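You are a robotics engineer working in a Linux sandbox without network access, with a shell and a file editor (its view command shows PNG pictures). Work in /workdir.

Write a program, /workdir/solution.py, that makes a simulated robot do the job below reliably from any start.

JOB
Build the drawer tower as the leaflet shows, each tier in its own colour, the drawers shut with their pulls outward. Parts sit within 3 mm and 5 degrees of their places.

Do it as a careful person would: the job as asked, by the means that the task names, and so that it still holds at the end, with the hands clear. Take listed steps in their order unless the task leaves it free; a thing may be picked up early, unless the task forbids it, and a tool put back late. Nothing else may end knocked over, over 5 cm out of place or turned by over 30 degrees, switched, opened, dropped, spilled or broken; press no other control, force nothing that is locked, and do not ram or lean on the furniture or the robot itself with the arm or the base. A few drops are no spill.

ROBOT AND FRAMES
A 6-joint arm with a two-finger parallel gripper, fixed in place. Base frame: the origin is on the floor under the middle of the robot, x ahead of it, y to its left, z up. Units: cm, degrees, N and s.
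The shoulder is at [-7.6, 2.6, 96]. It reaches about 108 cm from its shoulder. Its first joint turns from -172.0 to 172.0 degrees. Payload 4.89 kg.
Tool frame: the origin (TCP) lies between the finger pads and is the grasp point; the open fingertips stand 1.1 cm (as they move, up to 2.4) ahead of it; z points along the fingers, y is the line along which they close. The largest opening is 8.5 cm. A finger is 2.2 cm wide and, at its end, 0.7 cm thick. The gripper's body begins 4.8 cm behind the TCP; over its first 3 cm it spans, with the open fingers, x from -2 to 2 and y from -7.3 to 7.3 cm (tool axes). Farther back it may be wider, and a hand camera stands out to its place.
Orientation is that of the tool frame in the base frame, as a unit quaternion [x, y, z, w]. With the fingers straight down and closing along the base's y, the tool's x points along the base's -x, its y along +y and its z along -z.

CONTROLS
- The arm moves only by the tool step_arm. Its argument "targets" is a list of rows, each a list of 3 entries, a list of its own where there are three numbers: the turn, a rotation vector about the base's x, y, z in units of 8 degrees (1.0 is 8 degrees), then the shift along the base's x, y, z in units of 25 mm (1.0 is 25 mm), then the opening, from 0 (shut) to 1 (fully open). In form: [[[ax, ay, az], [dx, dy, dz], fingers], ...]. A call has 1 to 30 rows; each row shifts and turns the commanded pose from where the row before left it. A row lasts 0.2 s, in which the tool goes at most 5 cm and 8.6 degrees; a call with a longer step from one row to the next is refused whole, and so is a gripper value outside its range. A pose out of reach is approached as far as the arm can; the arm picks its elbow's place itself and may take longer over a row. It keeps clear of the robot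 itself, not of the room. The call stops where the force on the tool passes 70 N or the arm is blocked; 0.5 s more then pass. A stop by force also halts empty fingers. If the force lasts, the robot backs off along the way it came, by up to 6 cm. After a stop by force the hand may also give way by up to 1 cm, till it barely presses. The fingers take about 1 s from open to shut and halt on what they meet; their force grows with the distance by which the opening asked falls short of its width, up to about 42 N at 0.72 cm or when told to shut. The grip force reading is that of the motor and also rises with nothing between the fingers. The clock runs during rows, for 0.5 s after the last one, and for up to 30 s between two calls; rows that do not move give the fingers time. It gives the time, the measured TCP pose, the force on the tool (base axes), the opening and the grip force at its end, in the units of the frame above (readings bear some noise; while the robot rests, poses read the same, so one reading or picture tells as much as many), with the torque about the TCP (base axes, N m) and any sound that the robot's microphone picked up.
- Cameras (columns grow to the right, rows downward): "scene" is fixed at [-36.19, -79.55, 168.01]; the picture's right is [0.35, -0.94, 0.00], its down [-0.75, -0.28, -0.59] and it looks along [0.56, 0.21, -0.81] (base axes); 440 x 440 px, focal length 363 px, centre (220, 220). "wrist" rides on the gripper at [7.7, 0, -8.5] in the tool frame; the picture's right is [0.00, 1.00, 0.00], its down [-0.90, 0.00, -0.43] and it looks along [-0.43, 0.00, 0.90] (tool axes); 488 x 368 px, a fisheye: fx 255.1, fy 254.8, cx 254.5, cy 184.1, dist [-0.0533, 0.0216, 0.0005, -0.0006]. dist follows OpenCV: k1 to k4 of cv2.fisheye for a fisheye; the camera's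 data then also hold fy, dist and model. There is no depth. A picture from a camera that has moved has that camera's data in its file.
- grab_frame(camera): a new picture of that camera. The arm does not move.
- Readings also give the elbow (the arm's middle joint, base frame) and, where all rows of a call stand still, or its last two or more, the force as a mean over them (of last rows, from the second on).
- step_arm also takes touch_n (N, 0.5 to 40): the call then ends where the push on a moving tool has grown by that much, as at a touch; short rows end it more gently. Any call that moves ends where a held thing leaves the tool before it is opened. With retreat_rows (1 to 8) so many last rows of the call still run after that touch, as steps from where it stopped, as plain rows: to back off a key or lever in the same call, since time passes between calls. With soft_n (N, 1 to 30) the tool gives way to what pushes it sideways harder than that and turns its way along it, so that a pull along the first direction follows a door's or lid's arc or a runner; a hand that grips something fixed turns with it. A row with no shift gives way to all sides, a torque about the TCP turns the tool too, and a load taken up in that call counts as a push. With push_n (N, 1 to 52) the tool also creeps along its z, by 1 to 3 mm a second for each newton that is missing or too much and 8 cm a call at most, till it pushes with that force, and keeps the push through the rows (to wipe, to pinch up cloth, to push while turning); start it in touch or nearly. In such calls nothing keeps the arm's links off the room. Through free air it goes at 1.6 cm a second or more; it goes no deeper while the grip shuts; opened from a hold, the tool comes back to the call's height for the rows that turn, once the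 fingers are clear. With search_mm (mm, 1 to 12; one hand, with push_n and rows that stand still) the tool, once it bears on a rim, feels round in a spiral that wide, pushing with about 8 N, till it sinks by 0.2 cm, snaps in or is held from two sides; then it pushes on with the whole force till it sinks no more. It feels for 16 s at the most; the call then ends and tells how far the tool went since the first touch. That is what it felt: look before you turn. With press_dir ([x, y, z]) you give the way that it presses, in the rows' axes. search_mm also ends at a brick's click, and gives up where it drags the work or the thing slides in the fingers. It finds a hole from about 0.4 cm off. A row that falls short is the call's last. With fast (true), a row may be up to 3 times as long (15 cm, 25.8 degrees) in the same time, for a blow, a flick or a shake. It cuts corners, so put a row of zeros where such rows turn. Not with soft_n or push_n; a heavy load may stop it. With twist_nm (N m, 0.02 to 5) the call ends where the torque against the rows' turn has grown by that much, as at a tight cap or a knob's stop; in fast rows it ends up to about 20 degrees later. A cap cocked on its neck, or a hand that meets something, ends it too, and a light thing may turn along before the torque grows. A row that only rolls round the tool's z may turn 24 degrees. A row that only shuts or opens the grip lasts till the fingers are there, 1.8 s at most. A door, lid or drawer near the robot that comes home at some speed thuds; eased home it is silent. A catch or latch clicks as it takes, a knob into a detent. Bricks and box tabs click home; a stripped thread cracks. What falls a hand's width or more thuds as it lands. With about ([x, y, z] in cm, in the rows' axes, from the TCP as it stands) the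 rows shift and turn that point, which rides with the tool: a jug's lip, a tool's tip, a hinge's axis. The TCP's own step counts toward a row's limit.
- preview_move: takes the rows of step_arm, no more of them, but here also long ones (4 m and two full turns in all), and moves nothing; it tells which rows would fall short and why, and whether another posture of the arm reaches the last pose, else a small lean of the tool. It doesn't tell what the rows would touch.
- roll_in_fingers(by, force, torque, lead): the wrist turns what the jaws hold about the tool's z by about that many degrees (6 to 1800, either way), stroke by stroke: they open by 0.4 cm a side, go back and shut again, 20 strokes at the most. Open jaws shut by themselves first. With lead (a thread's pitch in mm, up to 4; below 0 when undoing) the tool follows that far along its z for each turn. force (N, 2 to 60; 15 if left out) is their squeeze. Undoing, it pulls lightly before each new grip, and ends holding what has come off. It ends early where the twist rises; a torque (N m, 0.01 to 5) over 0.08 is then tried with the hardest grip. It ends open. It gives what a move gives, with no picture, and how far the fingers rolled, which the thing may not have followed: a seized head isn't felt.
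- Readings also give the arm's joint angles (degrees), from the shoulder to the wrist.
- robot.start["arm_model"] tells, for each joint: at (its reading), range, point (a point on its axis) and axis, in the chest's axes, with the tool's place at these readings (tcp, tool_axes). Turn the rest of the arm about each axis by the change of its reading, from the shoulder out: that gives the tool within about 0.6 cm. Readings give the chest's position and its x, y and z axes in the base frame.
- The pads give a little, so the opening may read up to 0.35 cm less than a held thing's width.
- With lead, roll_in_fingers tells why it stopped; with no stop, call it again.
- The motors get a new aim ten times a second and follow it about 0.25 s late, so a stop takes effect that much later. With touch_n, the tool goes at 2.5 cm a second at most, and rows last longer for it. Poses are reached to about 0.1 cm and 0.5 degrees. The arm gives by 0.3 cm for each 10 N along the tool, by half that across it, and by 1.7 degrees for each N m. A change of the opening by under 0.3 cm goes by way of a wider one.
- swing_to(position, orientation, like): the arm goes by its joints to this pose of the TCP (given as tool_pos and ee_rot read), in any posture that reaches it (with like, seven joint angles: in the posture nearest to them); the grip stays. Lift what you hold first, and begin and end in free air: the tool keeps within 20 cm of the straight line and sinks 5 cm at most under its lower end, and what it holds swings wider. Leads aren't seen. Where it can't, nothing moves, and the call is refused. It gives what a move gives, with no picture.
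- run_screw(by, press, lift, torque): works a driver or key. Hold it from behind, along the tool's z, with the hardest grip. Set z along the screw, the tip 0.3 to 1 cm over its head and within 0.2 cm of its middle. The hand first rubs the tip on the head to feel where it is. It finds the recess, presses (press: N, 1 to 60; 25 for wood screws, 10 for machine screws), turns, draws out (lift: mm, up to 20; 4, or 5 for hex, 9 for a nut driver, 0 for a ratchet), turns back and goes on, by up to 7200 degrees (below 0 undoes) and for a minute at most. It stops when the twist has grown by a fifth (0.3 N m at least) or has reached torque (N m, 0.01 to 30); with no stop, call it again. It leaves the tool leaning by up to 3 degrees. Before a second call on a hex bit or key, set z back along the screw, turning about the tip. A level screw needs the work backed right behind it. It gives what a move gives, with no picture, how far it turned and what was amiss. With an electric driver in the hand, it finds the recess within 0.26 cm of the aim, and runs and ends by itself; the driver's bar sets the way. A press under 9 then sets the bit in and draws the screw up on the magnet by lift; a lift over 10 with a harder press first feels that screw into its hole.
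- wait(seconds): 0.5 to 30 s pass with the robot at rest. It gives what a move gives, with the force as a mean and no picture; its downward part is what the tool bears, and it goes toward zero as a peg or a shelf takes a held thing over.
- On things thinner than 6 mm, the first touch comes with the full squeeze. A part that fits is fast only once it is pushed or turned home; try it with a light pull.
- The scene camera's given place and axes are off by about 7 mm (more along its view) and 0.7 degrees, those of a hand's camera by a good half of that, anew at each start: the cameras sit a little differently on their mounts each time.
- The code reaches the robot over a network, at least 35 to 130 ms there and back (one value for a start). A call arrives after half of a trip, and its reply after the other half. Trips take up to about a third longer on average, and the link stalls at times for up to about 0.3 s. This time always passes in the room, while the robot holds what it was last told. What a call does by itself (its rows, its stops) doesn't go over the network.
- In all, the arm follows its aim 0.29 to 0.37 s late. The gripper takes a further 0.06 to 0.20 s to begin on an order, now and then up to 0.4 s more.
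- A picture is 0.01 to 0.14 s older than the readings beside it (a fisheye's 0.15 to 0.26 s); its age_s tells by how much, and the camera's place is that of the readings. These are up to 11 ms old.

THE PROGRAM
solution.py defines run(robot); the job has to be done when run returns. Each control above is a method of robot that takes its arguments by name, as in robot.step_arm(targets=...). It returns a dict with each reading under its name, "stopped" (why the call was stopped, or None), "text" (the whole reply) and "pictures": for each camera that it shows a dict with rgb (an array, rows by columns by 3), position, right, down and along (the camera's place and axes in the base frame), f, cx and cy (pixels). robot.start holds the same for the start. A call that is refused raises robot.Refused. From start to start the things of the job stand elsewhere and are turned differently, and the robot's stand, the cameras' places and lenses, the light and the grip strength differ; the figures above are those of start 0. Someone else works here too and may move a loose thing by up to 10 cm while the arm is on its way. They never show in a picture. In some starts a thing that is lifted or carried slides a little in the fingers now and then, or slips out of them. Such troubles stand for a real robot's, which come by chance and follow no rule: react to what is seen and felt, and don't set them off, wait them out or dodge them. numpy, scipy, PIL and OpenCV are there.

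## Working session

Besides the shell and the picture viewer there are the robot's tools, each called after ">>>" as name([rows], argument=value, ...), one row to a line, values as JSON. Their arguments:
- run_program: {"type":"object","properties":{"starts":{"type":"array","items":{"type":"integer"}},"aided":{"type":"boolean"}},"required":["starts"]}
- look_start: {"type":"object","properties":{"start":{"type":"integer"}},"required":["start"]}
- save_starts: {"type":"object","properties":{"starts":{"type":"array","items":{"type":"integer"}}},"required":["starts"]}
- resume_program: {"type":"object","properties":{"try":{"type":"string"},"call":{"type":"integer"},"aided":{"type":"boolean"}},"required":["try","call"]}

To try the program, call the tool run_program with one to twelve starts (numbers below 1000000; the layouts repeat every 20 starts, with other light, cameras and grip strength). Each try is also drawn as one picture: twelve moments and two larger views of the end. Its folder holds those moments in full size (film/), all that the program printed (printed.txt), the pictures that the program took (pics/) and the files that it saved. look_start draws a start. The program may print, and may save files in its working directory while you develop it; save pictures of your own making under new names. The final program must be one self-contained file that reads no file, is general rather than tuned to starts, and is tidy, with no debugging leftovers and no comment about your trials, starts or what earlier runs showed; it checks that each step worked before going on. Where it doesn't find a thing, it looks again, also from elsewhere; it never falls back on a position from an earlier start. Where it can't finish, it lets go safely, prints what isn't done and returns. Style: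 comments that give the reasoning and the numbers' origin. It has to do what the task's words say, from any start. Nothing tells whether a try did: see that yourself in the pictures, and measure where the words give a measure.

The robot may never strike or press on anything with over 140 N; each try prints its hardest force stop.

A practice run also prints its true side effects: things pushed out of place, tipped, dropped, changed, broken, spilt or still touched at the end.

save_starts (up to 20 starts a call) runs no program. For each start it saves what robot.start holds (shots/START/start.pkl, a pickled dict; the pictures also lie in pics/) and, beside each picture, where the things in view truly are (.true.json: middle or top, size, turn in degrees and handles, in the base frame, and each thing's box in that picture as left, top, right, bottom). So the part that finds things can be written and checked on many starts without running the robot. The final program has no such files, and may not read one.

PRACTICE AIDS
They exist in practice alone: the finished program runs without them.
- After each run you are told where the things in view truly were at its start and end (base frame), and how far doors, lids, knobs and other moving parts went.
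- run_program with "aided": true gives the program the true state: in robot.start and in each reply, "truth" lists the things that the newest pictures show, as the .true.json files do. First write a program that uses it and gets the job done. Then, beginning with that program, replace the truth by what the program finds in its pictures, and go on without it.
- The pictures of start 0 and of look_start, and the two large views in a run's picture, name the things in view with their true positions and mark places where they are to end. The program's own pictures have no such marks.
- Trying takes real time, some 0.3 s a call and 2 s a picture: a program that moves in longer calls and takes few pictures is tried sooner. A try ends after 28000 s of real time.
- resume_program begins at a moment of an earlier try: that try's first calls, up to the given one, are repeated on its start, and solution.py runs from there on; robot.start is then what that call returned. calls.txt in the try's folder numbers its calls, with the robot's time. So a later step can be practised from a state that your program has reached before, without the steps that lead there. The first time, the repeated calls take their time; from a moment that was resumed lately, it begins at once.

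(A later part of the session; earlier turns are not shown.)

```bash
cd /workdir && cat src/50_finding.py src/30_robot_model.py
```

```text
# ---------------------------------------------------------------------------
# Finding: pictures are laid flat onto level planes, where templates are slid over them.
# ---------------------------------------------------------------------------

class Chart:
    """Maps of colours and of edges, for any height, averaged over the views."""

    DIRECTIONS = 12

    def __init__(self, views, spots, margin, cell, hiders=()):
        """It covers the spots and `margin` around them. What the `hiders` hide is left out."""
        self.views, self.cell, self.hiders, self.layers = views, cell, hiders, {}
        spots = np.atleast_2d(spots)[:, :2]
        axes = [np.arange(a - margin, b + margin, cell) for a, b in zip(spots.min(0), spots.max(0))]
        self.xy = np.stack(np.meshgrid(*axes, indexing="ij"), -1)
        self.free = [view.uncovered() for view in views]

    def layer(self, z):
        """Keys are the colours' names, the numbers of the edges' directions, and "seen"."""
        if z not in self.layers:
            size, sums = self.xy.shape[:2], collections.defaultdict(float)
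            points = np.c_[self.xy.reshape(-1, 2), np.full(np.prod(size), z)]
            for view, free in zip(self.views, self.free):
                uv, inside = view.project(points)
                for part in self.hiders:
                    back, outline = inverse(part.pose), part.shape.outline + [[-0.4], [0.4]]
                    inside &= ~ray_blocked(carry(back, view.camera[:3, 3]), carry(back, points), outline)
                uv = uv.reshape(*size, 2).astype(np.float32)
                seen = inside.reshape(size) * cv2.remap(free, uv, None, cv2.INTER_NEAREST)
                # A view counts less the farther off and the more aslant it is.
                rays = points - view.camera[:3, 3]
                weight = (seen * (30 * rays[:, 2] / (rays ** 2).sum(1)).reshape(size) ** 4).astype(np.float32)
                if weight.any():
                    sums["seen"] += weight
                    for key, value in self.features(view.colours(uv)):
                        sums[key] += weight * value
            total = sums.pop("seen", np.zeros(size, np.float32))
            self.layers[z] = collections.defaultdict(lambda: 0 * total, seen=total)
            self.layers[z].update({key: value / (total + 1e-6) for key, value in sums.items()})
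        return self.layers[z]

    def features(self, flat):
        for colour, mask in colour_masks(flat).items():
            yield colour, cv2.blur(mask.astype(np.float32), (3, 3))
        gx, gy = (cv2.Sobel(flat, -1, *order, scale=1 / 8) for order in ((0, 1), (1, 0)))
        cosine, sine = (cv2.GaussianBlur(part.sum(2), (0, 0), 0.8) for part in (gx * gx - gy * gy, 2 * gx * gy))
        for i in range(self.DIRECTIONS):
            angle = 2 * np.pi * i / self.DIRECTIONS
            across = np.maximum(0, -float(np.cos(angle)) * cosine - float(np.sin(angle)) * sine)
            strength = across / (across + 0.02 ** 2)
            # Only edges within some 20 degrees of this direction count.
            yield i, strength * (across / (np.hypot(cosine, sine) + 1e-9)) ** 2

    def places(self, template, yaws, count):
        """The best places (score, pose) for a template of rows (x, y, z, colour or direction, weight)."""
        xy = np.array([row[:2] for row in template])
        margin = int(np.linalg.norm(xy, axis=1).max() / self.cell) + 2
        padded, size, peaks = {}, self.xy.shape[:2], []
        for yaw in yaws:
            score = np.zeros(size, np.float32)
            offsets = np.round(xy @ turn(z=yaw)[:2, :2].T / self.cell).astype(int) + margin
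            for (i, j), (_, _, z, feature, weight) in zip(offsets, template):
                if not isinstance(feature, str):
                    feature = round((feature + yaw) * self.DIRECTIONS / 180) % self.DIRECTIONS
                key = round(z), feature, weight
                if key not in padded:
                    padded[key] = np.pad(np.float32(weight) * self.layer(round(z))[feature], margin)
                score += padded[key][i:i + size[0], j:j + size[1]]
            cells = np.argwhere((score == cv2.dilate(score, np.ones((7, 7)))) & (score > 0.6 * score.max()))
            peaks += [(score[i, j], *self.xy[i, j], yaw) for i, j in cells]
        best = []
        for score, x, y, yaw in sorted(peaks, reverse=True):
            if all(np.hypot(x - b[1], y - b[2]) > 1.6 or abs(wrap(yaw - b[3])) > 25 for b in best):
                best.append((score, x, y, yaw))
                if len(best) == count:
                    break
        return [(score, shift(x, y) @ turn(z=yaw)) for score, x, y, yaw in best]


# The leaflet is an A3 sheet that leans back by 30 degrees. These are its coloured pictures and
# some blank spots, in cm to the right of and up from the middle of its lower edge.
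LEAFLET_MARKS = {
    "blue": [(10, 4.5), (14.5, 3), (9, 7), (-4, 6), (-16, 4.7), (-8, 14), (8, 13.5), (16, 13.5), (0, 13.3)],
    "pink": [(14.2, 6.2), (-4, 2.3), (-2.8, 7.7), (-13, 8.5), (-16, 1.8), (-16, 11), (-8, 11), (0, 11), (8, 11),
             (16, 11), (-16, 21), (-8, 20.3), (0, 20.5), (8, 20), (16.5, 19.8)],
    "white": [(3, 5), (-9.5, 5), (18.5, 4), (12, 28.5), (-12, 2), (4, 12), (-4, 13), (12, 12), (-4, 19), (4, 19)]}


def find_leaflet(views, hub):
    """The leaflet, or None unless at least half of its marks are seen."""
    template = [(a, b * 0.5, TABLE + b * 0.866, colour, 1 / 34)
                for colour, marks in LEAFLET_MARKS.items() for a, b in marks]
    for share, pose in Chart(views, hub, 130, 0.8).places(template, range(-180, 180, 3), 30):
        # The kit has the same colours. But the leaflet stands behind it and faces the robot, to be read.
        away = pose[:2, 3] - hub[:2]
        if share > 0.5 and length(away) > 70 and away @ pose[:2, 1] > 0.75 * length(away):
            return Part("leaflet", "white", shift(z=TABLE) @ pose @ turn(x=-30))
    return None


def resting(kind, attitude):
    """The pose of a part in this attitude, with its middle over the origin, between table and tray."""
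    shape = SHAPES[kind]
    middle, lowest = carry(attitude, shape.middle), carry(attitude, shape.corners)[:, 2].min()
    return shift(-middle[0], -middle[1], TABLE + TRAY / 2 - lowest) @ attitude


def template_of(part):
    """The level edges and the coloured spots that the part shows from above."""
    shape, rows = part.shape, []
    eye = carry(inverse(part.pose), part.middle + [0, 0, 200])
    points, along = carry(part.pose, shape.points), shape.along @ part.pose[:3, :3].T
    keep = (shape.outer & (np.abs(along[:, 2]) < 0.1) & (shape.outward @ part.pose[2, :3] > 0)
            & ~ray_blocked(eye, shape.probes, shape.boxes))
    for point, way in zip(points[keep], along[keep]):
        if all(length(point - row[:3]) > 0.9 for row in rows):
            rows.append((*point, np.degrees(np.arctan2(way[1], way[0]))))
    spots = carry(part.pose, shape.spots[~ray_blocked(eye, shape.spots, shape.boxes)])
    colour = part.colour
    if colour == "white":       # in shade it is as grey as the trays, so only faces in full light count
        spots, colour = spots[box_distance(carry(inverse(part.pose), spots - [0, 0, 0.04]), shape.boxes) < 0], "bright"
    spots = spots[spots[:, 2] > TABLE + 0.45]
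    spots = spots[::len(spots) // 24 + 1]
    # The few edges across a long part tell more than the many along it.
    counts = collections.Counter(round(row[3]) % 180 for row in rows)
    weights = np.array([counts[round(row[3]) % 180] ** -0.6 for row in rows])
    return ([(*row, 0.6 * weight / weights.sum()) for row, weight in zip(rows, weights)]
            + [(*spot, colour, 0.4 / len(spots)) for spot in spots])


def clash(a, b, slack):
    """Would the two parts reach into each other's outlines by more than `slack`, or be one and the same?"""
    return length(a.middle - b.middle) < 1.5 or any(
        (box_distance(carry(inverse(q.pose) @ p.pose, p.shape.balls[:, :3]), q.shape.outline) - p.shape.balls[:, 3]).min() < -slack
        for p, q in ((a, b), (b, a)))


def shown(part, view, others=()):
    """The share of the part that the view should show."""
    return view.visible(carry(part.pose, part.shape.balls[::3, :3]), others).mean()


def nearest_views(part, views, count):
    """The views that show most of the part, and largest."""
    return sorted(views, key=lambda view: shown(part, view) / length(part.middle - view.camera[:3, 3]))[-count:]


def underside(part):
    """Height of the surface on which the part stands."""
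    return carry(part.pose, part.shape.corners)[:, 2].min() - {"base": FEET, "side": 0.1}.get(part.kind, 0)


def in_rack(part):
    return part.kind in RACKED and tilt_of(part.pose) < 3 and abs(underside(part) - TABLE - TRAY) < 0.2


def levelled(part, level=None):
    """The part's pose with its underside at this level, or else on the table or a tray, whichever is nearer."""
    height = underside(part) - TABLE
    return shift(z=(TRAY * (height > TRAY / 2) if level is None else level) - height) @ part.pose


BORNE_OUT = 0.62    # parts in their true places score 0.75 to 0.98


def judge(part, views, others):
    """How well the pictures bear out the part in its place, from 0 to 1."""
    return support([part], views, others) * min(1, colour_share(part, views, others) / 0.7)


def face_about(part, views, others):
    """Only a pull or a low wall tells front from back, so weigh both ways, over all views so far."""
    if part.kind not in ALIKE:
        twin = part.at(part.pose @ turn(z=180))
        # An edge that is seen speaks for a pose about as much as a missing one against it.
        part.facing += np.subtract(tally([part], views, others), tally([twin], views, others)) @ [1, -0.45]
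        if part.facing < 0:
            part.pose, part.facing = twin.pose, -part.facing


def likely_places(kind, colour, chart, attitudes=(np.eye(4),)):
    """Poses at which the chart looks like such a part, best first."""
    guesses, turns = [], 360 // len(ALIKE.get(kind, [0]))
    for attitude in attitudes:
        model = Part(kind, colour, resting(kind, attitude))
        yaws = range(0, 360 if tilt_of(attitude) else turns, 5)
        guesses += [(score, pose @ model.pose) for score, pose in chart.places(template_of(model), yaws, 40)]
    return [pose for _, pose in sorted(guesses, key=lambda guess: -guess[0])]


def settled(guess, views, others, across=0.7):
    """The guess fitted to the views, on the table or on a tray, whichever they bear out better."""
    racked = guess.kind in RACKED and tilt_of(guess.pose) < 20      # the racks stand on a tray
    tries = [guess.at(levelled(guess, level)) for level in ((TRAY,) if racked else (0, TRAY))]
    for part in tries:
        fit([part], views, others, resting_frame(part), (1, 1, 0.02, 1e-3, 1e-3, 6), (across, 0.7, 0, 0, 0, 4), (3, 2, 2))
    return max(tries, key=lambda part: support([part], views, others))


def confirm(kind, colour, count, poses, views, others):
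    """Fit the first few guesses that lie clear of the `others`; returns up to `count` true parts."""
    guesses = (Part(kind, colour, pose) for pose in poses)
    guesses = (part for part in guesses if not any(clash(part, other, 0.6) for other in others))
    scored, found = [], []
    for guess in itertools.islice(guesses, 3 + 3 * count):
        near = nearest_views(guess, views, 4)
        across = 1.3 if kind in RACKED else 0.7     # the chart may take a thin part's lower edge for its upper one
        part = settled(guess, near, others, across)
        if judge(part, near, others) > 0.4:     # from nearer by, a second fit may get it right
            part = max(part, settled(part, near, others, across), key=lambda part: support([part], near, others))
            face_about(part, nearest_views(part, views, 6), others)
            scored.append((judge(part, near, others), part))
    for score, part in sorted(scored, key=lambda pair: -pair[0]):
        if score > BORNE_OUT and len(found) < count and not any(clash(part, other, 0.3) for other in found + others):
            found.append(part)
    return found


def bare_spots(views, around, reach, things, vacated):
    """A measure for points: how far inside the bare table they lie, or inside a `vacated` part's place."""
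    chart = Chart(views, around, reach, 0.5, things)
    layer, size = chart.layer(TABLE), chart.xy.shape[:2]

    def distance(part):
        cells = np.dstack([chart.xy, np.full(size, part.middle[2])]).reshape(-1, 3)
        return box_distance(carry(inverse(part.pose), cells), part.shape.outline).reshape(size)

    shaded = np.min([distance(part) for part in things], 0) < 4       # shadows have edges too
    plain = np.max([layer[i] for i in range(chart.DIRECTIONS)], 0) < 0.5
    bare = np.where(shaded, layer["bright"] > 0.7, (layer["bright"] > 0.85) & plain)
    for part in vacated:
        on_table = underside(part) < TABLE + TRAY / 2       # on a tray, its rim may be hidden right behind the part
        bare |= distance(part) < (np.where(layer["seen"] > 0, 1.5, 3) if on_table else 0.5)
    bare = np.pad(cv2.morphologyEx(bare.astype(np.uint8), cv2.MORPH_CLOSE, np.ones((2, 2)))[1:-1, 1:-1], 1)
    inside = cv2.distanceTransform(bare, cv2.DIST_L2, 5) * chart.cell

    def depth(points):
        index = np.round((points[..., :2] - chart.xy[0, 0]) / chart.cell).astype(int).clip(0, np.array(size) - 1)
        return inside[index[..., 0], index[..., 1]]
    return depth


# ---------------------------------------------------------------------------
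# The robot's own shape and joints.
# ---------------------------------------------------------------------------

WIDEST = 8.5


def tip_ahead(gap):
    """How far the fingertips stand ahead of the TCP: they swing on 5.68 cm links (1.1 open, 2.4 shut)."""
    return np.sqrt(5.68 ** 2 - (gap / 2 - 0.55) ** 2) - 3.21


def finger_boxes(gap):
    """Pads, fingers and their links in the tool frame."""
    half, tip = gap / 2, tip_ahead(gap)
    boxes = [(-1.1, 1.1, half, half + 0.75, tip - 3.75, tip),
             (-0.8, 0.8, half + 0.7, half + 1.25, tip - 3.75, tip - 1.5)]
    swing = np.radians(46 * (1 - gap / WIDEST) - 7)
    crank = 3.06 + 3.17 * np.cos(swing), -8.35 + 3.17 * np.sin(swing)
    inner, outer = (half + 0.77, tip - 4.45), (half + 2.57, tip - 5.1)
    for begin, end, width in (((1.32, -7.75), inner, 1.95), (inner, outer, 1.35), (outer, crank, 1.1)):
        boxes += [(-width, width, y - 0.55, y + 0.55, z - 0.55, z + 0.55) for y, z in np.linspace(begin, end, 6)]
    return as_corners(mirrored(boxes, 1))


def as_corners(boxes):
    return np.array(boxes, float).reshape(-1, 3, 2).transpose(0, 2, 1)


PALM = as_corners([(-2, 2, -4.2, 4.2, -9, -4.8), (-3.2, 3.2, -4.2, 4.2, -10, -7.8), (-3.9, 3.9, -4.2, 4.2, -19, -10)])
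CAMERA_CASE = as_corners([(3.9, 10.8, -2.6, 2.6, -14, -7.0)])


@functools.cache
def hand_balls(gap):
    """The fingers' balls come first."""
    return np.vstack([balls_in(finger_boxes(gap), 0.55), balls_in(np.vstack([PALM, CAMERA_CASE]), 1.2)])


class Kinematics:
    """The arm with its elbow up and its wrist ahead, the posture that reaches farthest."""

    def __init__(self, start):
        model = start["arm_model"]
        point, axis = np.array(model["point"]), np.array(model["axis"])
        self.hub = point[0] + start["chest position"]

        def across(a, b):
            return length(np.cross(point[b] - point[a], axis[a]))
        self.upper, self.fore, self.wrist = across(1, 3), across(3, 4), across(6, 5)
        self.offset = (point[5] - point[0]) @ axis[1]
        self.hand = (model["tcp"] - point[5]) @ axis[6]
        # Keep off the joints' ends, the stretched elbow and the wrist's straight positions.
        self.limits = np.delete(np.array(model["range"]), 2, 0) + [4, -4]
        self.limits[2, 0], self.limits[4] = 10, (25, 155)
        self.limits[0, 0] = -108    # preview_move shows the arm meeting the robot's body from -109 on

    def polar(self, point):
        d = np.asarray(point)[:2] - self.hub[:2]
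        return length(d), np.degrees(np.arctan2(d[1], d[0]))

    def spot(self, radius, bearing, height):
        return np.r_[self.hub[:2] + radius * turn(z=bearing)[:2, 0], height]

    def joints(self, T):
        """The six joint angles for a tool pose, or None out of reach."""
        z = T[:3, 2]
        centre = T[:3, 3] - self.hand * z - self.hub
        radius = length(centre[:2])
        if radius < 28:     # the hand would come near the robot's own column
            return None
        q1 = np.arctan2(centre[1], centre[0]) - np.arcsin(self.offset / radius)
        ahead, side = np.array([np.cos(q1), np.sin(q1), 0]), np.array([-np.sin(q1), np.cos(q1), 0])
        link = np.cross(z, side)
        link /= max(length(link), 1e-9)
        end = centre - self.wrist * link
        r, h = end @ ahead, end[2]
        bend = (r * r + h * h - self.upper ** 2 - self.fore ** 2) / (2 * self.upper * self.fore)
        if abs(bend) > 1:
            return None
        q3 = np.arccos(bend)
        q2 = np.arctan2(r, h) - np.arctan2(self.fore * np.sin(q3), self.upper + self.fore * bend)
        q4 = q2 + q3 - np.arctan2(-link[2], link @ ahead)
        q5 = np.arccos(np.clip(z @ side, -1, 1))
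        q6 = np.arctan2(link @ T[:3, 1], -link @ T[:3, 0])
        q = np.degrees([q1, q2, q3, q4, q5, q6])
        return q if (q >= self.limits[:, 0]).all() and (q <= self.limits[:, 1]).all() else None

    def frames(self, q):
        """Elbow, forearm's end, wrist's middle and tool, as poses."""
        elbow = shift(*self.hub) @ turn(z=q[0]) @ turn(y=q[1]) @ shift(z=self.upper) @ turn(y=q[2])
        end = elbow @ shift(z=self.fore) @ turn(y=-q[3])
        centre = end @ shift(self.wrist, self.offset) @ turn(x=90 - q[4]) @ turn(y=180)
        return elbow, end, centre, centre @ turn(z=q[5]) @ shift(z=self.hand)

    def tool(self, q):
        return self.frames(q)[3]

    def link_balls(self, q):
        elbow, end, centre, _ = self.frames(q)
        path = [elbow[:3, 3], end[:3, 3], carry(end, [0, self.offset, 0]), centre[:3, 3]]
        points = np.vstack([np.linspace(a, b, n) for a, b, n in zip(path, path[1:], (10, 4, 3))])
        return np.c_[points, np.full(len(points), 6.0)]     # the joints' housings are 12 cm thick at most
```

```bash
cd /workdir && cat src/40_vision.py
```

```text
# ---------------------------------------------------------------------------
# Measuring: the models' edges are fitted to the edges in the hand camera's pictures.
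# ---------------------------------------------------------------------------

class View:
    """One picture. `mount` is shared by all views of a camera: its error on its mount."""

    PALM_ROWS = 45      # the palm takes up so many of the hand camera's lowest rows

    def __init__(self, picture, mount, tool=None, gap=WIDEST):
        self.lens, self.tool, self.mount = picture, tool, mount
        self.given = shift(*picture["position"])
        self.given[:3, :3] = Rotation.from_matrix(
            np.column_stack([picture["right"], picture["down"], picture["along"]])).as_matrix()
        rgb = picture["rgb"].astype(np.float32)
        self.image = cv2.GaussianBlur(rgb * (0.8 / np.percentile(rgb.max(2), 90)), (0, 0), 0.6)
        self.hand = np.vstack([finger_boxes(gap), PALM - [0, 0, 0.8]]) + [[[-0.12], [0.12]]]    # the palm's rim is cut back
        self.nudge = np.eye(4)      # this picture's own small error of pose

    @property
    def camera(self):
        return self.given @ self.mount @ self.nudge

    def imagined_from(self, tool):
        """The same camera with the tool elsewhere, to tell what it would see."""
        view = copy.copy(self)
        view.tool, view.given = tool, tool @ inverse(self.tool) @ self.given
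        return view

    def pixels(self, local):
        """Pinhole or fisheye projection of points in the camera's frame."""
        lens = self.lens
        if "dist" not in lens:
            return local[:, :2] / local[:, 2:].clip(1e-6) * lens["f"] + [lens["cx"], lens["cy"]]
        off = np.hypot(local[:, 0], local[:, 1]) + 1e-9
        angle = np.arctan2(off, local[:, 2])
        scale = angle * np.polyval([*lens["dist"][::-1], 1], angle ** 2) / off
        return local[:, :2] * scale[:, None] * [lens["f"], lens["fy"]] + [lens["cx"], lens["cy"]]

    def uncovered(self):
        """1 for the pixels that the hand leaves free."""
        free = np.ones(self.image.shape[:2], np.float32)
        if self.tool is not None:
            for low, high in self.hand:
                corners = carry(inverse(self.given) @ self.tool, list(itertools.product(*zip(low, high))))
                if corners[:, 2].min() > 1:
                    cv2.fillConvexPoly(free, cv2.convexHull(self.pixels(corners).astype(np.int32)), 0)
            free[-self.PALM_ROWS:] = 0      # too near for its corners to give its outline
        return cv2.erode(free, np.ones((15, 15)))

    def project(self, points):
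        """Pixels of base-frame points, and which lie in the picture, clear of its black rim."""
        local = carry(inverse(self.camera), points)
        uv = self.pixels(local)
        inside = ((uv > 5) & (uv < np.array(self.image.shape[1::-1]) - 6)).all(1)
        return uv, inside & (local[:, 2] > 0.6 * np.linalg.norm(local, axis=1))

    def visible(self, points, parts):
        """Which points are in the picture and hidden by neither the hand nor one of the parts."""
        seen, eye = self.project(points)[1], self.camera[:3, 3]
        solids = [] if self.tool is None else [(self.tool, self.hand)]
        if seen.any():
            middle = points[seen].mean(0)
            spread, ray = np.linalg.norm(points[seen] - middle, axis=1).max(), middle - eye
            for part in parts:
                share = np.clip((part.middle - eye) @ ray / (ray @ ray), 0, 1)
                if length(eye + share * ray - part.middle) < spread + part.shape.radius:
                    solids.append((part.pose, part.shape.boxes))
        for pose, boxes in solids:
            back = inverse(pose)
            seen[seen] = ~ray_blocked(carry(back, eye), carry(back, points[seen]), boxes)
        return seen

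    def colours(self, uv):
        uv = uv.astype(np.float32)
        return cv2.remap(self.image, uv[..., 0], uv[..., 1], cv2.INTER_CUBIC, borderMode=cv2.BORDER_REPLICATE)


class Edges:
    """The edge points of some parts that one view should show."""

    CLEAR = 0.07    # a change of colour per pixel from which on an edge counts in full

    def __init__(self, view, parts, others):
        self.view, self.parts, self.picked = view, parts, []
        for part in parts:
            shape = part.shape
            # Farther than 20 cm, every second point will do.
            every = 1 if length(part.middle - view.camera[:3, 3]) < 20 else 2
            index = np.arange(0, len(shape.points), every)
            points = carry(part.pose, shape.probes[index])
            keep = view.visible(points, [*parts, *others])
            if part.kind == "divider":      # the holder hides its lower half
                keep &= points[:, 2] > TABLE + 2.6
            self.picked.append(index[keep])
        self.count = sum(map(len, self.picked))
        if self.count:
            self.place()
            self._weigh()

    def gather(self, value):
        return np.concatenate([value(part)[index] for part, index in zip(self.parts, self.picked)])

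    def place(self):
        """Where the points fall now, and how many pixels they move across their edge per cm."""
        self.points = self.gather(lambda p: carry(p.pose, p.shape.points))
        along = self.gather(lambda p: p.shape.along @ p.pose[:3, :3].T)
        camera = self.view.camera
        local = carry(inverse(camera), self.points)
        self.uv = self.view.pixels(local)
        slope = np.stack([self.view.pixels(local + 1e-3 * camera[a, :3]) - self.uv for a in range(3)], 2) * 1e3
        tangent = np.einsum("nij,nj->ni", slope, along)
        self.stretch = np.linalg.norm(tangent, axis=1) + 1e-9
        self.tangent = tangent / self.stretch[:, None]
        self.normal = self.tangent[:, ::-1] * [-1, 1]
        self.gain = np.einsum("ni,nij->nj", self.normal, slope)

    def _weigh(self):
        """Inner edges are faint, edges seen end-on say little, and close pairs blur into one."""
        self.weight = np.where(self.gather(lambda p: p.shape.outer), 1, 0.3)
        self.weight *= np.minimum(1, self.stretch / np.linalg.norm(self.gain, axis=1).clip(1e-6) * 1.3)
        line = self.gather(lambda p: p.shape.line + 1e5 * self.parts.index(p))
        a, b = cKDTree(self.uv).query_pairs(4.5, output_type="ndarray").T
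        close = ((line[a] != line[b]) & (np.abs((self.tangent[a] * self.tangent[b]).sum(1)) > 0.85)
                 & (np.abs(((self.uv[a] - self.uv[b]) * self.normal[a]).sum(1)) < 2.4))
        self.crowded = np.isin(np.arange(self.count), np.r_[a[close], b[close]])
        self.best = self.weight * np.where(self.crowded, 0.15, 1) / 0.4 ** 2     # a good point is within 0.4 px

    def jacobian(self, frame):
        """Pixels across the edge per cm and degree of a twist in `frame`."""
        R = frame[:3, :3]
        return np.c_[self.gain @ R, np.radians(np.cross(self.points - frame[:3, 3], self.gain) @ R)]

    def profiles(self, reach):
        """The change of colour across each edge point, every half pixel up to `reach` pixels away."""
        steps = np.arange(-2 * reach - 1, 2 * reach + 2) / 2
        lines = self.uv[:, None] + self.normal[:, None] * steps[:, None]
        colour = sum(self.view.colours(lines + side * self.tangent[:, None]) for side in (-1.2, 0, 1.2)) / 3
        return np.linalg.norm(colour[:, 2:] - colour[:, :-2], axis=2)

    def match(self, reach):
        """For each point: the way to the likeliest edge in the picture, and how clear that is (0 to 1)."""
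        change = self.profiles(reach + 1)
        steps = np.arange(1, change.shape[1] - 1) / 2 - reach - 1
        inner = change[:, 1:-1]
        score = ((inner >= change[:, :-2]) & (inner > change[:, 2:])) * np.sqrt(inner) * np.exp(-(steps / reach) ** 2 * 1.4)
        best, rows = score.argmax(1), np.arange(self.count)
        before, peak, after = (change[rows, best + i] for i in range(3))
        way = steps[best] + 0.25 * (before - after) / np.minimum(before - 2 * peak + after, -1e-9)
        return way, np.minimum(1, peak / self.CLEAR) * (score.max(1) > 0)

    def residuals(self, reach):
        """Ways to the edges with their least-squares weights."""
        way, clear = self.match(reach)
        robust = np.clip(1 - (way / (0.8 * reach)) ** 2, 0, 1) ** 2
        return way, self.best * clear ** 2 * robust


def edges_of(parts, views, others):
    return [edges for edges in (Edges(view, parts, others) for view in views) if edges.count >= 8]


def move(parts, frame, six):
    """Move the parts as one by a twist in `frame`; returns the frame moved along."""
    moved = frame @ twist(six)
    for part in parts:
        part.pose = moved @ inverse(frame) @ part.pose
    return moved


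def scan(parts, views, others, frame, spans):
    """Try all twists on a grid within `spans` and take the one that puts most points on edges.

    Thin walls have edges a few pixels apart, between which a plain fit would get caught.
    """
    found = edges_of(parts, views, others)
    if not found:
        return frame
    slopes = np.vstack([edges.jacobian(frame) for edges in found])
    reach = int(min(45, np.percentile(np.abs(slopes) @ spans, 80))) + 2
    change = np.vstack([edges.profiles(reach) for edges in found])
    weight = np.concatenate([edges.weight * np.where(edges.crowded, 0.5, 1) * edges.gather(lambda p: p.shape.rarity)
                             for edges in found])
    gain = change / (change + Edges.CLEAR) * weight[:, None]
    every = len(gain) // 500 + 1
    gain, slopes = np.pad(gain[::every], ((0, 0), (1, 1))), slopes[::every]
    # One step of the grid moves the points by about 1.2 px, or more if the grid would be too large.
    steps = spans * np.sqrt((slopes ** 2).mean(0)) / 1.2
    while np.prod(2 * np.ceil(steps) + 1) > 20000:
        steps *= 0.9
    grid = np.stack(np.meshgrid(*[np.linspace(-s, s, 2 * int(np.ceil(n)) + 1) for s, n in zip(spans, steps)]), -1)
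    grid = grid.reshape(-1, 6).astype(np.float32)
    scores = np.zeros(len(grid))
    for row, slope in zip(gain, slopes.astype(np.float32)):
        scores += row[np.clip((2 * (grid @ slope + reach) + 1.5).astype(int), 0, len(row) - 1)]
    scores *= 1 - 0.03 * (np.abs(grid) / np.maximum(spans, 1e-6)).max(1)    # in doubt, stay near
    return move(parts, frame, grid[scores.argmax()].astype(float))


def fit(parts, views, others, frame, sigmas, spans=None, reaches=(4, 3, 2, 2)):
    """Move the parts as one onto their edges. `sigmas` tell how far each twist in `frame` may be off."""
    prior, stiffness = frame, 1 / np.array(sigmas, float) ** 2
    if spans is not None:
        frame = scan(parts, views, others, frame, np.array(spans, float))
    found = edges_of(parts, views, others)
    for reach in reaches:
        # Points share their errors in runs along an edge, so they count a fifth each.
        normal, right = np.diag(stiffness), -stiffness * untwist(inverse(prior) @ frame)
        for edges in found:
            edges.place()
            slopes, (way, weight) = edges.jacobian(frame), edges.residuals(reach)
            normal += 0.2 * slopes.T @ (slopes * weight[:, None])
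            right += 0.2 * slopes.T @ (weight * way)
        frame = move(parts, frame, np.linalg.solve(normal, right))
    return np.sqrt(np.diag(np.linalg.inv(normal)))


def tally(parts, views, others):
    """How much of the parts' edges the pictures show within a pixel of its place, and how much they should."""
    hit = total = 0
    for edges in edges_of(parts, views, others):
        way, clear = edges.match(2)
        near = np.abs(way) < np.where(edges.crowded, 1.5, 1.0)
        weight = edges.weight * edges.gather(lambda p: p.shape.rarity)
        hit += (weight * near * np.clip(2.5 * clear - 0.35, 0, 1)).sum()
        total += weight.sum()
    return hit, total


def support(parts, views, others):
    hit, total = tally(parts, views, others)
    return hit / (total + 0.5)


def steady_fit(parts, views, others):
    """Copies of standing parts, fitted as one but held near their known place."""
    trials = [part.at(part.pose) for part in parts]
    fit(trials, views, others, parts[0].pose, (0.1, 0.1, 1e-3, 1e-3, 1e-3, 0.4), reaches=(3, 2, 2))
    return trials


def nudge_of(parts, views, others):
    """The motion by which standing parts have been pushed out of their known place.

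    A view that shows little of them can be fitted in many ways, so only a clearly better place counts.
    """
    frame, same, moved = parts[0].pose, steady_fit(parts, views, others), [part.at(part.pose) for part in parts]
    fit(moved, views, others, frame, (0.5, 0.5, 1e-3, 1e-3, 1e-3, 3), (0.8, 0.8, 0, 0, 0, 3))
    scores = support(same, views, others), support(moved, views, others)
    change = untwist(inverse(same[0].pose) @ moved[0].pose)
    clear = (np.abs(change) > (0.12, 0.12, 0.2, 1.2, 1.2, 1.2)).any() and scores[1] > scores[0] + 0.08
    log("  nudge", views[0].id, np.round(scores, 2), "MOVED", change[[0, 1, 5]]) if clear else None
    return moved[0].pose @ inverse(frame) if clear else np.eye(4)


def grip_frame(part, pads):
    """Axes at the pads' middle: y is the line along which they close, z the held part's own."""
    frame = pads.copy()
    frame[:3, 2] = part.pose[:3, 2]
    frame[:3, 0] = np.cross(frame[:3, 1], frame[:3, 2])
    frame[:3, 1] = np.cross(frame[:3, 2], frame[:3, 0])
    frame[:3, :3] /= np.linalg.norm(frame[:3, :3], axis=0)
    return frame


def track_edgewise(part, view, frame):
    """Fit a side or divider in the fingers, from the pose in which it was taken. True if it has moved.

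    The camera sees it edge-on, so only its few short cross edges tell how it lies in its own plane.
    """
    shape, reach = part.shape, 50
    view.before = part.pose  # log
    fit([part], [view], [], frame, (1e-3, 0.08, 1e-3, 0.5, 1e-3, 0.4), (0, 0.17, 0, 0, 0, 0), (3, 2, 2))
    cross = np.abs(shape.along[:, 0]) > 0.5
    corners, first = np.unique(shape.probes[cross] * (0, 1, 1), axis=0, return_index=True)
    seen = ~ray_blocked(carry(inverse(part.pose), view.camera[:3, 3]), corners, shape.boxes)
    points = carry(part.pose, corners[seen])
    uv = view.project(points)[0]
    columns = uv[:, None] + np.arange(-2 * reach - 1, 2 * reach + 2)[:, None] * [0, 0.5]
    colour = np.mean([view.colours(columns + [across, 0]) for across in np.linspace(-1, 1, 7) * 8 * shape.high[0]], 0)
    change = np.linalg.norm(colour[:, 2:] - colour[:, :-2], axis=2)
    sharp = np.maximum(0, change - 0.8 * cv2.blur(change, (13, 1)))     # shadows change the colour slowly
    worth = sharp / (sharp + 0.012) * np.where(shape.outer[cross][first][seen], 1, 0.6)[:, None]
    if part.kind == "divider":      # it has three such edges at most, but nothing else has its colour
        own = colour_masks(colour[:, 1:-1])[part.colour]
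        for end, inward in ((uv[:, 1].argmin(), 1), (uv[:, 1].argmax(), -1)):
            worth[end] += 1.5 * (np.convolve(own[end], inward * np.sign(np.arange(8, -9, -1)) / 8, "same"))
    worth *= columns[:, 1:-1, 1] < len(view.image) - view.PALM_ROWS

    loose = 0.8 + 1.2 * abs(carry(inverse(frame), part.middle)[0])      # held off balance, it pivots more
    aside, down, pivot = (axis.ravel() for axis in np.meshgrid(
        np.arange(-12, 13) / 40, np.arange(-4, 45) / 20, np.arange(-18, 19) / 6 * loose))
    local = carry(inverse(frame), points)
    flat = (local[:, 0] + 1j * local[:, 2]) * np.exp(-1j * np.radians(pivot))[:, None] + (aside - 1j * down)[:, None]
    moved = np.dstack([flat.real, np.broadcast_to(local[:, 1], flat.shape), flat.imag])
    ways = view.project(carry(frame, moved.reshape(-1, 3)))[0][:, 1].reshape(flat.shape) - uv[:, 1]
    scores = worth[np.arange(len(uv)), np.round(2 * (ways + reach)).astype(int).clip(0, 4 * reach)].sum(1)
    # The edges are rounded, so a part that has not moved may seem 1.5 mm too high and a little turned.
    steady = (down < 0.06) & (np.abs(pivot) < 0.7)
    scores += 0.3 * steady - 0.15 * ((aside / 0.07) ** 2 + (pivot / loose) ** 2 + np.abs(down))
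    best = scores.argmax()
    log("  edgewise", view.id, part, len(uv), round(scores[best], 1), np.array([aside[best], down[best], pivot[best]]), "" if steady[best] else "MOVED", untwist(inverse(view.before) @ part.pose)[[0, 4, 5]])
    six = np.array([aside[best], 0, -down[best], 0, pivot[best], 0])
    move([part], frame, six * (1, 0, 0, 0, 0, 0) if steady[best] else six)
    return not steady[best]


def track_held(part, view, others, frame, usual):
    """Fit any other part in the fingers, from the pose in which it was last seen and had the `usual` support.

    It can only slide down, pivot if it is held off balance and, if it is a plate that has slid, droop.
    """
    lever = carry(inverse(frame), part.middle)
    swing, droop = 2.5 * lever[0], -5 * np.sign(lever[1]) * (part.kind in ("base", "deck"))
    steady = part.at(part.pose)
    fit([steady], [view], others, frame, (0.04, 0.05, 0.03, 0.4, 0.2, 0.3), reaches=(3, 2, 2))
    trials = [(support([steady], [view], others) + 0.05, steady)]
    slides = (0.2, 0.8, 1.4, 2.0) if trials[0][0] < usual else ()
    for slide, pivot in itertools.product(slides, (0, 1, 2) if abs(swing) > 2 else (0,)):
        there = frame @ shift(z=-slide) @ turn(droop * (slide > 1), pivot * swing)
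        trial = part.at(there @ inverse(frame) @ part.pose)
        loose = 0.6 + abs(droop) * (slide > 1), 1 + abs(swing) / 2
        fit([trial], [view], others, there, (0.04 + abs(swing) / 80, 0.06 + loose[0] / 30, 0.4, *loose, 0.5),
            (abs(swing) / 80, 0, 0.35, loose[0] - 0.6, loose[1], 0))
        trials.append((support([trial], [view], others), trial))
    best = max(trials, key=lambda pair: pair[0])
    log("  held", view.id, part, round(usual, 2), round(trials[0][0] - .05, 2), round(best[0], 2), "" if best is trials[0] else "MOVED", untwist(inverse(frame) @ best[1].pose @ inverse(part.pose) @ frame))
    part.pose = best[1].pose


def colour_masks(rgb):
    """Which of the kit's colours each pixel has; wide enough for any of the cameras' casts."""
    r, g, b = np.moveaxis(np.asarray(rgb, np.float32) + 0.02, -1, 0)
    most, least = np.maximum(np.maximum(r, g), b), np.minimum(np.minimum(r, g), b)
    return {"pink": (r > 1.3 * g) & (b > 1.05 * g) & (r > b),
            "blue": (b > 1.4 * r) & (g > 1.1 * r) & (b > g),
            "yellow": (g > 1.6 * b) & (r > 0.95 * g) & (r < 1.45 * g),
            "white": (most < 1.35 * least) & (most > 0.2),
            "bright": (most < 1.35 * least) * np.clip((most - 0.45) / 0.15, 0, 1)}


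def colour_share(part, views, others):
    """The share of the part's visible surface that has its colour."""
    spots, hits = carry(part.pose, part.shape.spots), [False]
    if part.kind == "divider":
        spots = spots[spots[:, 2] > TABLE + 2.6]
    for view in views:
        seen = spots[view.visible(spots, [part, *others])]
        if len(seen):
            hits += list(colour_masks(view.colours(view.project(seen)[0][None]))[part.colour][0])
    return np.mean(hits)


def resting_frame(part):
    """Level axes at the part's middle, with y along the part's own."""
    along = part.pose[:3, 1 if abs(part.pose[2, 1]) < 0.7 else 2]
    return shift(*part.middle) @ turn(z=np.degrees(np.arctan2(-along[0], along[1])))


def align(view, parts):
    """Search for the camera's error in this one view, so that no edge is taken for its neighbour."""
    trials = [part.at(part.pose) for part in parts]
    fit(trials, [view], [], shift(*np.mean([part.middle for part in parts], 0)),
        (1, 1, 0.5, 0.2, 0.2, 0.6), (1.3, 1.3, 0.6, 0, 0, 0), (3, 2, 2))
    view.nudge = inverse(view.given @ view.mount) @ parts[0].pose @ inverse(trials[0].pose) @ view.camera


def calibrate(parts, views, reaches, height_sigma):
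    """Fit the camera's mounting error together with the resting parts' places, over many views."""
    mount, size = views[0].mount, 6 + 6 * (len(parts) + len(views))
    # The mount is off by some 4 mm and 0.4 degrees, a reading by 0.3 mm and 0.06 degrees.
    stiffness = 1 / np.r_[[0.5] * 3, [0.6] * 3, [5, 5, height_sigma, 1e-3, 1e-3, 20] * len(parts),
                          ([0.03] * 3 + [0.06] * 3) * len(views)] ** 2
    for reach in reaches:
        now = np.r_[untwist(mount), np.zeros(6 * len(parts)), *[untwist(view.nudge) for view in views]]
        normal, right = np.diag(stiffness), -stiffness * now
        for i, part in enumerate(parts):
            for edges in edges_of([part], views, [p for p in parts if p is not part]):
                way, weight = edges.residuals(reach)
                if weight.sum() < 0.2 * edges.best.sum():       # the part was moved before or since this view
                    continue
                of_camera = -edges.jacobian(edges.view.camera)
                slopes = np.c_[of_camera, edges.jacobian(resting_frame(part)), of_camera]
                index = (6 * np.array([0, 1 + i, 1 + len(parts) + views.index(edges.view)])[:, None] + range(6)).ravel()
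                normal[np.ix_(index, index)] += 0.2 * slopes.T @ (slopes * weight[:, None])
                right[index] += 0.2 * slopes.T @ (weight * way)
        step = np.linalg.solve(normal, right).reshape(size // 6, 6)
        mount[:] = mount @ twist(step[0])
        for part, six in zip(parts, step[1:]):
            move([part], resting_frame(part), six)
        for view, six in zip(views, step[1 + len(parts):]):
            view.nudge = view.nudge @ twist(six)
```

```bash
cd /workdir && cat dev/ed.py dev/sum.py dev/chk.py dev/creep2.py dev/off.py dev/lib.py dev/sim.py; cat /tmp/t.py | head -40; ls runs | tail -30; df -h /workdir | tail -1
```

```text
def sub(f,old,new):
    f='/workdir/src/'+[g for g in __import__('os').listdir('/workdir/src') if g.startswith(f)][0]
    s=open(f).read(); assert s.count(old)==1,(f,old,s.count(old)); open(f,'w').write(s.replace(old,new))
def span(f,a,b,new):
    f='/workdir/src/'+[g for g in __import__('os').listdir('/workdir/src') if g.startswith(f)][0]
    s=open(f).read(); i=s.index(a); j=s.index(b,i) if b else len(s); open(f,'w').write(s[:i]+new+s[j:])
# one line per start: what happened at each step
import sys,re,glob
for a in sys.argv[1:]:
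  for d in sorted(glob.glob('/workdir/runs/%s*'%a)):
    out=d.split('/')[-1]+':'
    for l in open(d+'/log.txt'):
        w=l.split(); n=re.findall(r'-?\d+\.?\d*(?:e-?\d+)?',l)
        if not w: continue
        if w[0]=='STEP': out+=' |%s'%w[1]
        elif w[0]=='seat': out+=' S%.1f'%float(n[2])
        elif w[0]=='slid': out+=' D%.1f'%-float(n[1]) if abs(float(n[1])+8.3)>.2 else ''
        elif w[0]=='nudge': out+=' NUDGE'
        elif 'MOVED' in l: out+=' m'
        elif w[0]=='stood': out+=' sq'
        elif w[0] in('LOST','SOUND'): out+=' '+w[0]
        elif w[0]=='TROUBLE': out+=' T(%s)'%' '.join(w[1:-3])[:60]
    print(out)
import re,glob,sys,numpy as np,collections
np.set_printoptions(precision=2,suppress=True,linewidth=200)
D=collections.defaultdict(list); S=collections.defaultdict(list); Tk=collections.defaultdict(list)
for d in sorted(sum([glob.glob('/workdir/runs/'+a+'_start*') for a in sys.argv[1:]],[])):
    L=open(d+'/log.txt').read()
    for b in L.split('STEP ')[1:]:
        k=int(b.split()[0]); c=re.findall(r'check \d+ [a-z ]+ [\d.]+ \[(.*)\]',b); s=re.findall(r'seat \[(.*)\]',b); t=re.findall(r'track \d+ [a-z ]+ [\d.]+ \[(.*)\]',b)
        if c: D[k].append([float(x) for x in c[0].split()])
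        if s: S[k].append([float(x) for x in s[-1].split()])
        if len(t)>1: Tk[k].append([float(x) for x in t[0].split()]+[float(x) for x in t[-1].split()])
for k in sorted(D): print(k,'check',np.mean(D[k],0)[[0,1,2,5]],'sd',np.std(D[k],0)[[0,1,5]],'seat',np.mean(S[k],0)[[0,1,2]] if S[k] else '','track',np.mean(Tk[k],0))
exec(open('/workdir/dev/lib.py').read())
import re
from multiprocessing import Pool
TR={1000:.27,1021:.14,1005:.17,1030:.01,1011:.22,1015:.17,1016:.22,1018:.17,1023:.22,1026:.09,1033:.06,1047:.14}
def one(d):
    L=open(d+'/log.txt').read(); out=[]; L=L[L.rindex('STEP 16 '):]
    for i in sorted({int(x) for x in re.findall(r'check (\d+) \w+ \w+ drawer',L)})[:4]:
        v=loadv(d+'/v%03d.pk'%i); ps=[Part(*p) for p in pickle.load(open(d+'/v%03d.pk'%i,'rb'))[4]]
        pl=sorted([p for p in ps if p.kind in ('base','deck','top')],key=lambda p:p.pose[2,3]); ref=pl[0].pose; r=[]
        for grp in ([pl[0]]+[p for p in ps if p.kind=='side' and p.colour=='pink']*SIDES,[pl[3]]):
            q=[p.at(p.pose) for p in grp]; s=fit(q,[v],[o for o in ps if o not in grp],q[0].pose,(.3,.3,1e-3,1e-3,1e-3,1),(.35,.35,0,0,0,0),reaches=(3,2,2))
            r.append((inverse(ref)@q[0].pose)[:2,3])
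        out.append(r[1]-r[0])
    out=np.array(out); return d[-4:],TR[int(d[-4:])],out[:,1],out[:,0]
for SIDES in (0,1):
    R=Pool(2).map(one,sorted(glob.glob('/workdir/runs/044*')))
    for r in R: print(*r)
    E=np.array([r[2]-r[1] for r in R]); print(E.mean(0),E.std(0))
# offline access to saved states
exec(open('/workdir/dev/lib.py').read())
exec(open('/workdir/dev/hook.py').read().replace('Builder.look=_l',''))
def log(*a): print(*a)
class R0:
    start=None; Refused=Exception
def state(f): return load_state(f,R0())
def topmap(b,cell=.25,z=TABLE):
    k=b.kinematics; mid=k.polar(b.leaflet.middle)[1]
    ch=Chart(b.survey,k.spot(70,mid,0),55,cell)
    size=ch.xy.shape[:2]; pts=np.c_[ch.xy.reshape(-1,2),np.full(np.prod(size),z)]
    tot=np.zeros(size+(3,)); W=np.zeros(size)
    for v,free in zip(ch.views,ch.free):
        uv,ins=v.project(pts); uv=uv.reshape(*size,2).astype(np.float32); seen=ins.reshape(size)*cv2.remap(free,uv,None,cv2.INTER_NEAREST)
        r=pts-v.camera[:3,3]; w=seen*(30*r[:,2]/(r**2).sum(1)).reshape(size)**8
        tot+=w[...,None]*v.colours(uv); W+=w
    im=(tot/(W[...,None]+1e-12)*255).clip(0,255).astype(np.uint8)[...,::-1].copy()
    def px(p): return tuple(np.round((np.asarray(p)[:2]-ch.xy[0,0])/cell).astype(int)[::-1].tolist())
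    return im,px,ch
def outline(im,px,p,col):
    c=carry(p.pose,p.shape.corners); cv2.polylines(im,[cv2.convexHull(np.array([px(q) for q in c]))],True,col,1)
import os; os.environ['OMP_NUM_THREADS']='1'; os.environ['OPENBLAS_NUM_THREADS']='1'
import pickle,glob,json,time,sys
for _f in sorted(glob.glob('/workdir/src/*.py')): exec(compile(open(_f).read(),_f,'exec'))
np.set_printoptions(precision=2,suppress=True,linewidth=170)
def tp(r):
    T=shift(*r['tool_pos']); T[:3,:3]=Rotation.from_quat(r['ee_rot']).as_matrix(); return T
def loadv(f,mount=None):
    d=pickle.load(open(f,'rb'))
    if isinstance(d,dict): v=View(d['pictures']['wrist'],np.eye(4) if mount is None else mount,tp(d))
    else: v=View(d[0],d[3] if mount is None else mount,d[1],d[2])
    v.id=f[-6:-3]; v.name=f.split('/')[-1].split('.')[0]; return v
def ray(v,u,w):
    c=v.lens; K=np.array([[c['f'],0,c['cx']],[0,c['fy'],c['cy']],[0,0,1]])
    x=cv2.fisheye.undistortPoints(np.array([[[u,w]]],float),K,np.array(c['dist']))[0,0]; r=v.camera[:3,:3]@[x[0],x[1],1]; return v.camera[:3,3],r/length(r)
def tri(rs):
    A=sum(np.eye(3)-np.outer(r,r) for o,r in rs); b=sum((np.eye(3)-np.outer(r,r))@o for o,r in rs); return np.linalg.solve(A,b)
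def overlay(v,parts,sc=2,others=(),hand=False):
    im=cv2.resize(v.lens['rgb'][...,::-1],None,fx=sc,fy=sc,interpolation=cv2.INTER_CUBIC)
    for p in parts:
        e=Edges(v,[p],[q for q in [*parts,*others] if q is not p])
        if e.count:
            way,w=e.residuals(2)
            for u,ww in zip(e.uv,w/e.weight.clip(.01)): cv2.circle(im,tuple(np.round(((u+.5)*sc-.5)*16).astype(int)),12,(0,255,0) if ww>.5 else (0,200,255),-1,cv2.LINE_AA,4)
    if hand:
        for lo,hi in v.hand-[[[-.12],[.12]]]:
            uv,ok=v.project(carry(v.tool,np.array(list(itertools.product(*zip(lo,hi))))))
            cv2.polylines(im,[cv2.convexHull((uv*sc).astype(np.int32))],True,(0,0,255),1)
    cv2.putText(im,getattr(v,'name',''),(3,14),0,.5,(0,255,255),1)
    return im
def grid(ims,cols,out='/workdir/v/a.png'):
    ims=list(ims)
    while len(ims)%cols: ims.append(np.zeros_like(ims[0]))
    cv2.imwrite(out,np.vstack([np.hstack(ims[i:i+cols]) for i in range(0,len(ims),cols)]))
# offline dry run of the job's planning: a teleporting robot, perfect perception
exec(open('/workdir/dev/off.py').read())
VERB='-v' in sys.argv
def log(*a):
    if VERB or a[0] in('TROUBLE',): print(*a)
def note(*a): pass
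class Fake:
    Refused=ZeroDivisionError
    def __init__(s,b): s.b=b; s.n=0; s.t=0; s.pose=b.arm.pose.copy(); s.gap=b.arm.gap; s.worst=[]; s.grab=None
    def step_arm(s,targets,touch_n=None,**k):
        b=s.b; s.n+=1; stop=None
        for r,d,g in targets:
            assert length(d)*2.5<=5 and length(r)*8<=8.6,(r,d)
            new=nudged(s.pose,np.r_[np.array(d)*2.5,np.array(r)*8])
            if touch_n and b.held is not None and s.floor is not None and (new@b.in_hand)[2,3]<s.floor-.02:
                stop='touched as much as was asked'; break
            q=b.kinematics.joints(new)
            if q is None: print('  UNREACHABLE row',new[:3,3],b.arm.joints,sys._getframe(2).f_code.co_name,sys._getframe(3).f_code.co_name)
            else: s.q=q
            s.pose=new; s.t+=max(.2,length(d)*2.5/2.5 if touch_n else 0)
            s.gap=g*WIDEST if g>0 or s.grab is None else s.grab
            rm=b.paths.room(new,max(s.gap,0),[p for p in b.things() if p is not s.target],None,s.q,0.3)
            if rm<0.05: s.worst.append((round(rm,2),len(b.built),sys._getframe(2).f_code.co_name,sys._getframe(3).f_code.co_name))
        s.t+=.7
        return {'stopped':stop,'text':'','time':s.t,'tool_pos':s.pose[:3,3]-b.arm.offset,'ee_rot':Rotation.from_matrix(s.pose[:3,:3]).as_quat(),'finger_gap':s.gap,'finger_force':0,'force':[0,0,0],'joint angles':np.insert(s.q,2,0)}
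class V: id=0
class Dry(Builder):
    def look(s):
        if s.held is not None: s.held.pose=s.arm.pose@s.in_hand
        return V()
    def refit(s,p,v,e=0): return True
    def measure_held(s,resting=0): s.held_view=s.survey[0]; return s.look()
    def measure_built(s,*a): pass
    def measure_error(s,p,v): return np.zeros(6)
    def pick(s,p,g):
        s.robot.grab=g.width; s.robot.target=p; s.robot.floor=None; s.picks.append(round(g.cost,1)); super().pick(p,g); s.robot.grab=g.width
    def set_down(s,goal):
        s.robot.floor=goal[2,3]; s.picks[-1]=(s.picks[-1],); super().set_down(goal); s.robot.floor=None
    def feel_in(s,goal):
        s.robot.floor=goal[2,3]; r=super().feel_in(goal); s.robot.floor=None; return r
    def shut(s,d): s.robot.grab=None; s.robot.target=d; super().shut(d)
    def recover(s): raise Trouble('no recovery offline')
TRIES=1
def dry(n,prep=None):
    t0=time.time(); b=state('st2/%d.st'%n); b.kinematics.limits[2,0]=10; b.__class__=Dry; b.picks=[]
    b.robot=b.arm.robot=r=Fake(b); r.floor=r.target=None; r.q=b.arm.joints; b.arm.aim=b.arm.pose
    if prep: prep(b)
    try: b.build(); b.withdraw(); res='ok'
    except Trouble as t: res='FAILED at %d'%len(b.built)
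    site=(np.round(b.kinematics.polar(b.tower[:3,3]))-[0,round(b.ahead)],round(wrap(yaw_of(b.tower)+90-b.kinematics.polar(b.tower[:3,3])[1]))) if b.built else None
    print(n,res,site,'robot s',round(r.t),'cpu',round(time.time()-t0),str(b.picks).replace('np.float64',''),sorted(set(r.worst))[:3],flush=True)
    im,px,ch=topmap(b)
    for p in b.vacated: outline(im,px,p,(0,255,0))
    for p in b.built[:1]+b.built[13:14]: outline(im,px,p,(0,0,255))
    cv2.putText(im,str(n),(3,24),0,.9,(0,255,255),2); cv2.imwrite('/tmp/f%d.png'%n,im)
    return b
if __name__=='__main__':
    for n in [int(a) for a in sys.argv[1:] if a[0]!='-']: dry(n)
import numpy as np
np.set_printoptions(precision=2,suppress=True,linewidth=200)
# base, s0a,s0b, wide, d1, s1a,s1b, sd,sd, d2, s2a,s2b, sd,sd, lid, cup ; yaw
T={1000:([37.2,-63.2,31.4,-66.3,43.1,-60.3,36.8,-62.6,37.2,-63.3,31.4,-66.4,43.1,-60.4,34.1,-64.1,39.6,-61.3,37.2,-63.4,31.4,-66.5,43.1,-60.5,39.6,-61.3,34.0,-64.2,37.2,-63.5,35.3,-66.9],-153),
1021:([38.5,-65.8,33.7,-70.2,43.4,-61.5,38.0,-65.2,38.6,-65.9,33.8,-70.3,43.5,-61.6,40.3,-63.3,35.8,-67.4,38.6,-65.9,33.8,-70.3,43.5,-61.5,40.4,-63.2,35.8,-67.5,38.6,-65.9,37.6,-69.7],-138),
1005:([35.5,-52.5,29.8,-55.8,41.2,-49.3,35.0,-51.9,35.5,-52.6,29.8,-55.9,41.2,-49.4,32.4,-53.4,37.8,-50.4,35.5,-52.7,29.8,-56.0,41.2,-49.5,32.4,-53.6,37.7,-50.4,35.5,-52.7,33.7,-56.2],-150.5),
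1030:([67.0,-8.6,67.9,-15.1,66.1,-2.1,66.3,-8.7,67.1,-8.6,68.0,-15.1,66.1,-2.1,66.8,-11.8,65.9,-5.6,67.0,-8.6,68.0,-15.0,66.1,-2.1,65.9,-5.7,66.7,-11.8,67.0,-8.5,69.6,-11.4],-82),
1011:([40.5,-52.7,35.1,-56.5,45.9,-49.1,40.1,-52.1,40.6,-52.8,35.2,-56.6,46.0,-49.2,37.5,-54.0,42.8,-50.4,40.6,-52.9,35.3,-56.6,46.0,-49.2,37.7,-53.9,42.7,-50.6,40.6,-52.9,39.3,-56.5],-145.7),
1015:([47.5,-66.1,42.0,-69.7,53.0,-62.6,47.0,-65.5,47.5,-66.2,42.0,-69.8,53.0,-62.7,44.5,-67.2,49.7,-63.9,47.5,-66.3,42.1,-69.9,53.0,-62.7,44.5,-67.3,49.7,-63.9,47.5,-66.3,45.9,-69.8],-147),
1016:([37.0,-53.3,31.4,-56.7,42.7,-49.9,36.7,-52.6,37.1,-53.4,31.5,-56.8,42.7,-50.0,34.1,-54.2,39.3,-51.1,37.1,-53.4,31.5,-56.8,42.7,-50.1,34.1,-54.4,39.4,-51.2,37.1,-53.5,35.6,-56.9],-149),
1018:([35.9,-55.5,30.2,-58.7,41.7,-52.4,35.5,-54.8,35.9,-55.6,30.2,-58.8,41.7,-52.5,38.2,-53.5,32.9,-56.4,35.9,-55.7,30.2,-58.9,41.7,-52.6,32.9,-56.5,38.3,-53.5,35.9,-55.7,34.0,-59.1],-151),
1023:([51.6,-59.7,49.2,-65.8,54.1,-53.6,50.9,-59.4,51.7,-59.7,49.3,-65.8,54.2,-53.6,52.2,-56.5,49.8,-62.3,51.8,-59.7,49.4,-65.8,54.3,-53.6,49.9,-62.4,52.1,-56.6,51.8,-59.8,52.6,-63.6],-112),
1026:([38.5,-55.7,32.8,-58.9,44.2,-52.4,38.2,-55.0,38.6,-55.7,32.9,-59.0,44.2,-52.4,40.8,-53.5,35.6,-56.5,38.6,-55.8,32.9,-59.1,44.2,-52.5,35.4,-56.7,40.8,-53.6,38.5,-55.8,36.8,-59.2],-150),
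1033:([45.3,-58.8,39.9,-62.5,50.7,-55.1,44.9,-58.1,45.3,-58.8,40.0,-62.6,50.8,-55.2,42.3,-60.0,47.4,-56.4,45.4,-58.9,40.0,-62.6,50.8,-55.2,42.4,-60.0,47.4,-56.4,45.4,-58.8,43.9,-62.5],-145.6),
1047:([44.2,-50.1,39.1,-54.1,49.4,-46.1,43.8,-49.4,44.3,-50.2,39.1,-54.2,49.5,-46.2,46.2,-47.7,41.3,-51.5,44.3,-50.2,39.1,-54.2,49.5,-46.2,41.4,-51.5,46.2,-47.8,44.3,-50.2,43.0,-53.8],-142.2)}
R=[]
for k,(p,y) in T.items():
    p=np.array(p).reshape(-1,2); z=((p-p[0])@[1,1j])*np.exp(-1j*np.radians(y))
    for a in (1,5,7,10,12):
        if z[a].real>z[a+1].real: z[[a,a+1]]=z[[a+1,a]]
    R.append(z)
R=np.array(R)
for i,n in enumerate('base s0a s0b wide d1 s1a s1b sdL sdR d2 s2a s2b sdL sdR lid cup'.split()): print('%5s x %6.2f sd %.2f  y %6.2f sd %.2f'%(n,R[:,i].real.mean(),R[:,i].real.std(),R[:,i].imag.mean(),R[:,i].imag.std()),R[:,i].imag)
039_start1034
039_start1037
040_start1037
041_start1037
041_start1046
042_start1003
042_start1004
042_start1006
042_start1007
042_start1008
042_start1009
042_start1012
042_start1013
042_start1017
042_start1019
042_start1022
042_start1034
043_start1013
044_start1000
044_start1005
044_start1011
044_start1015
044_start1016
044_start1018
044_start1021
044_start1023
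044_start1026
044_start1030
044_start1033
044_start1047
/dev/vda        252G   15G   67G  19% /
```

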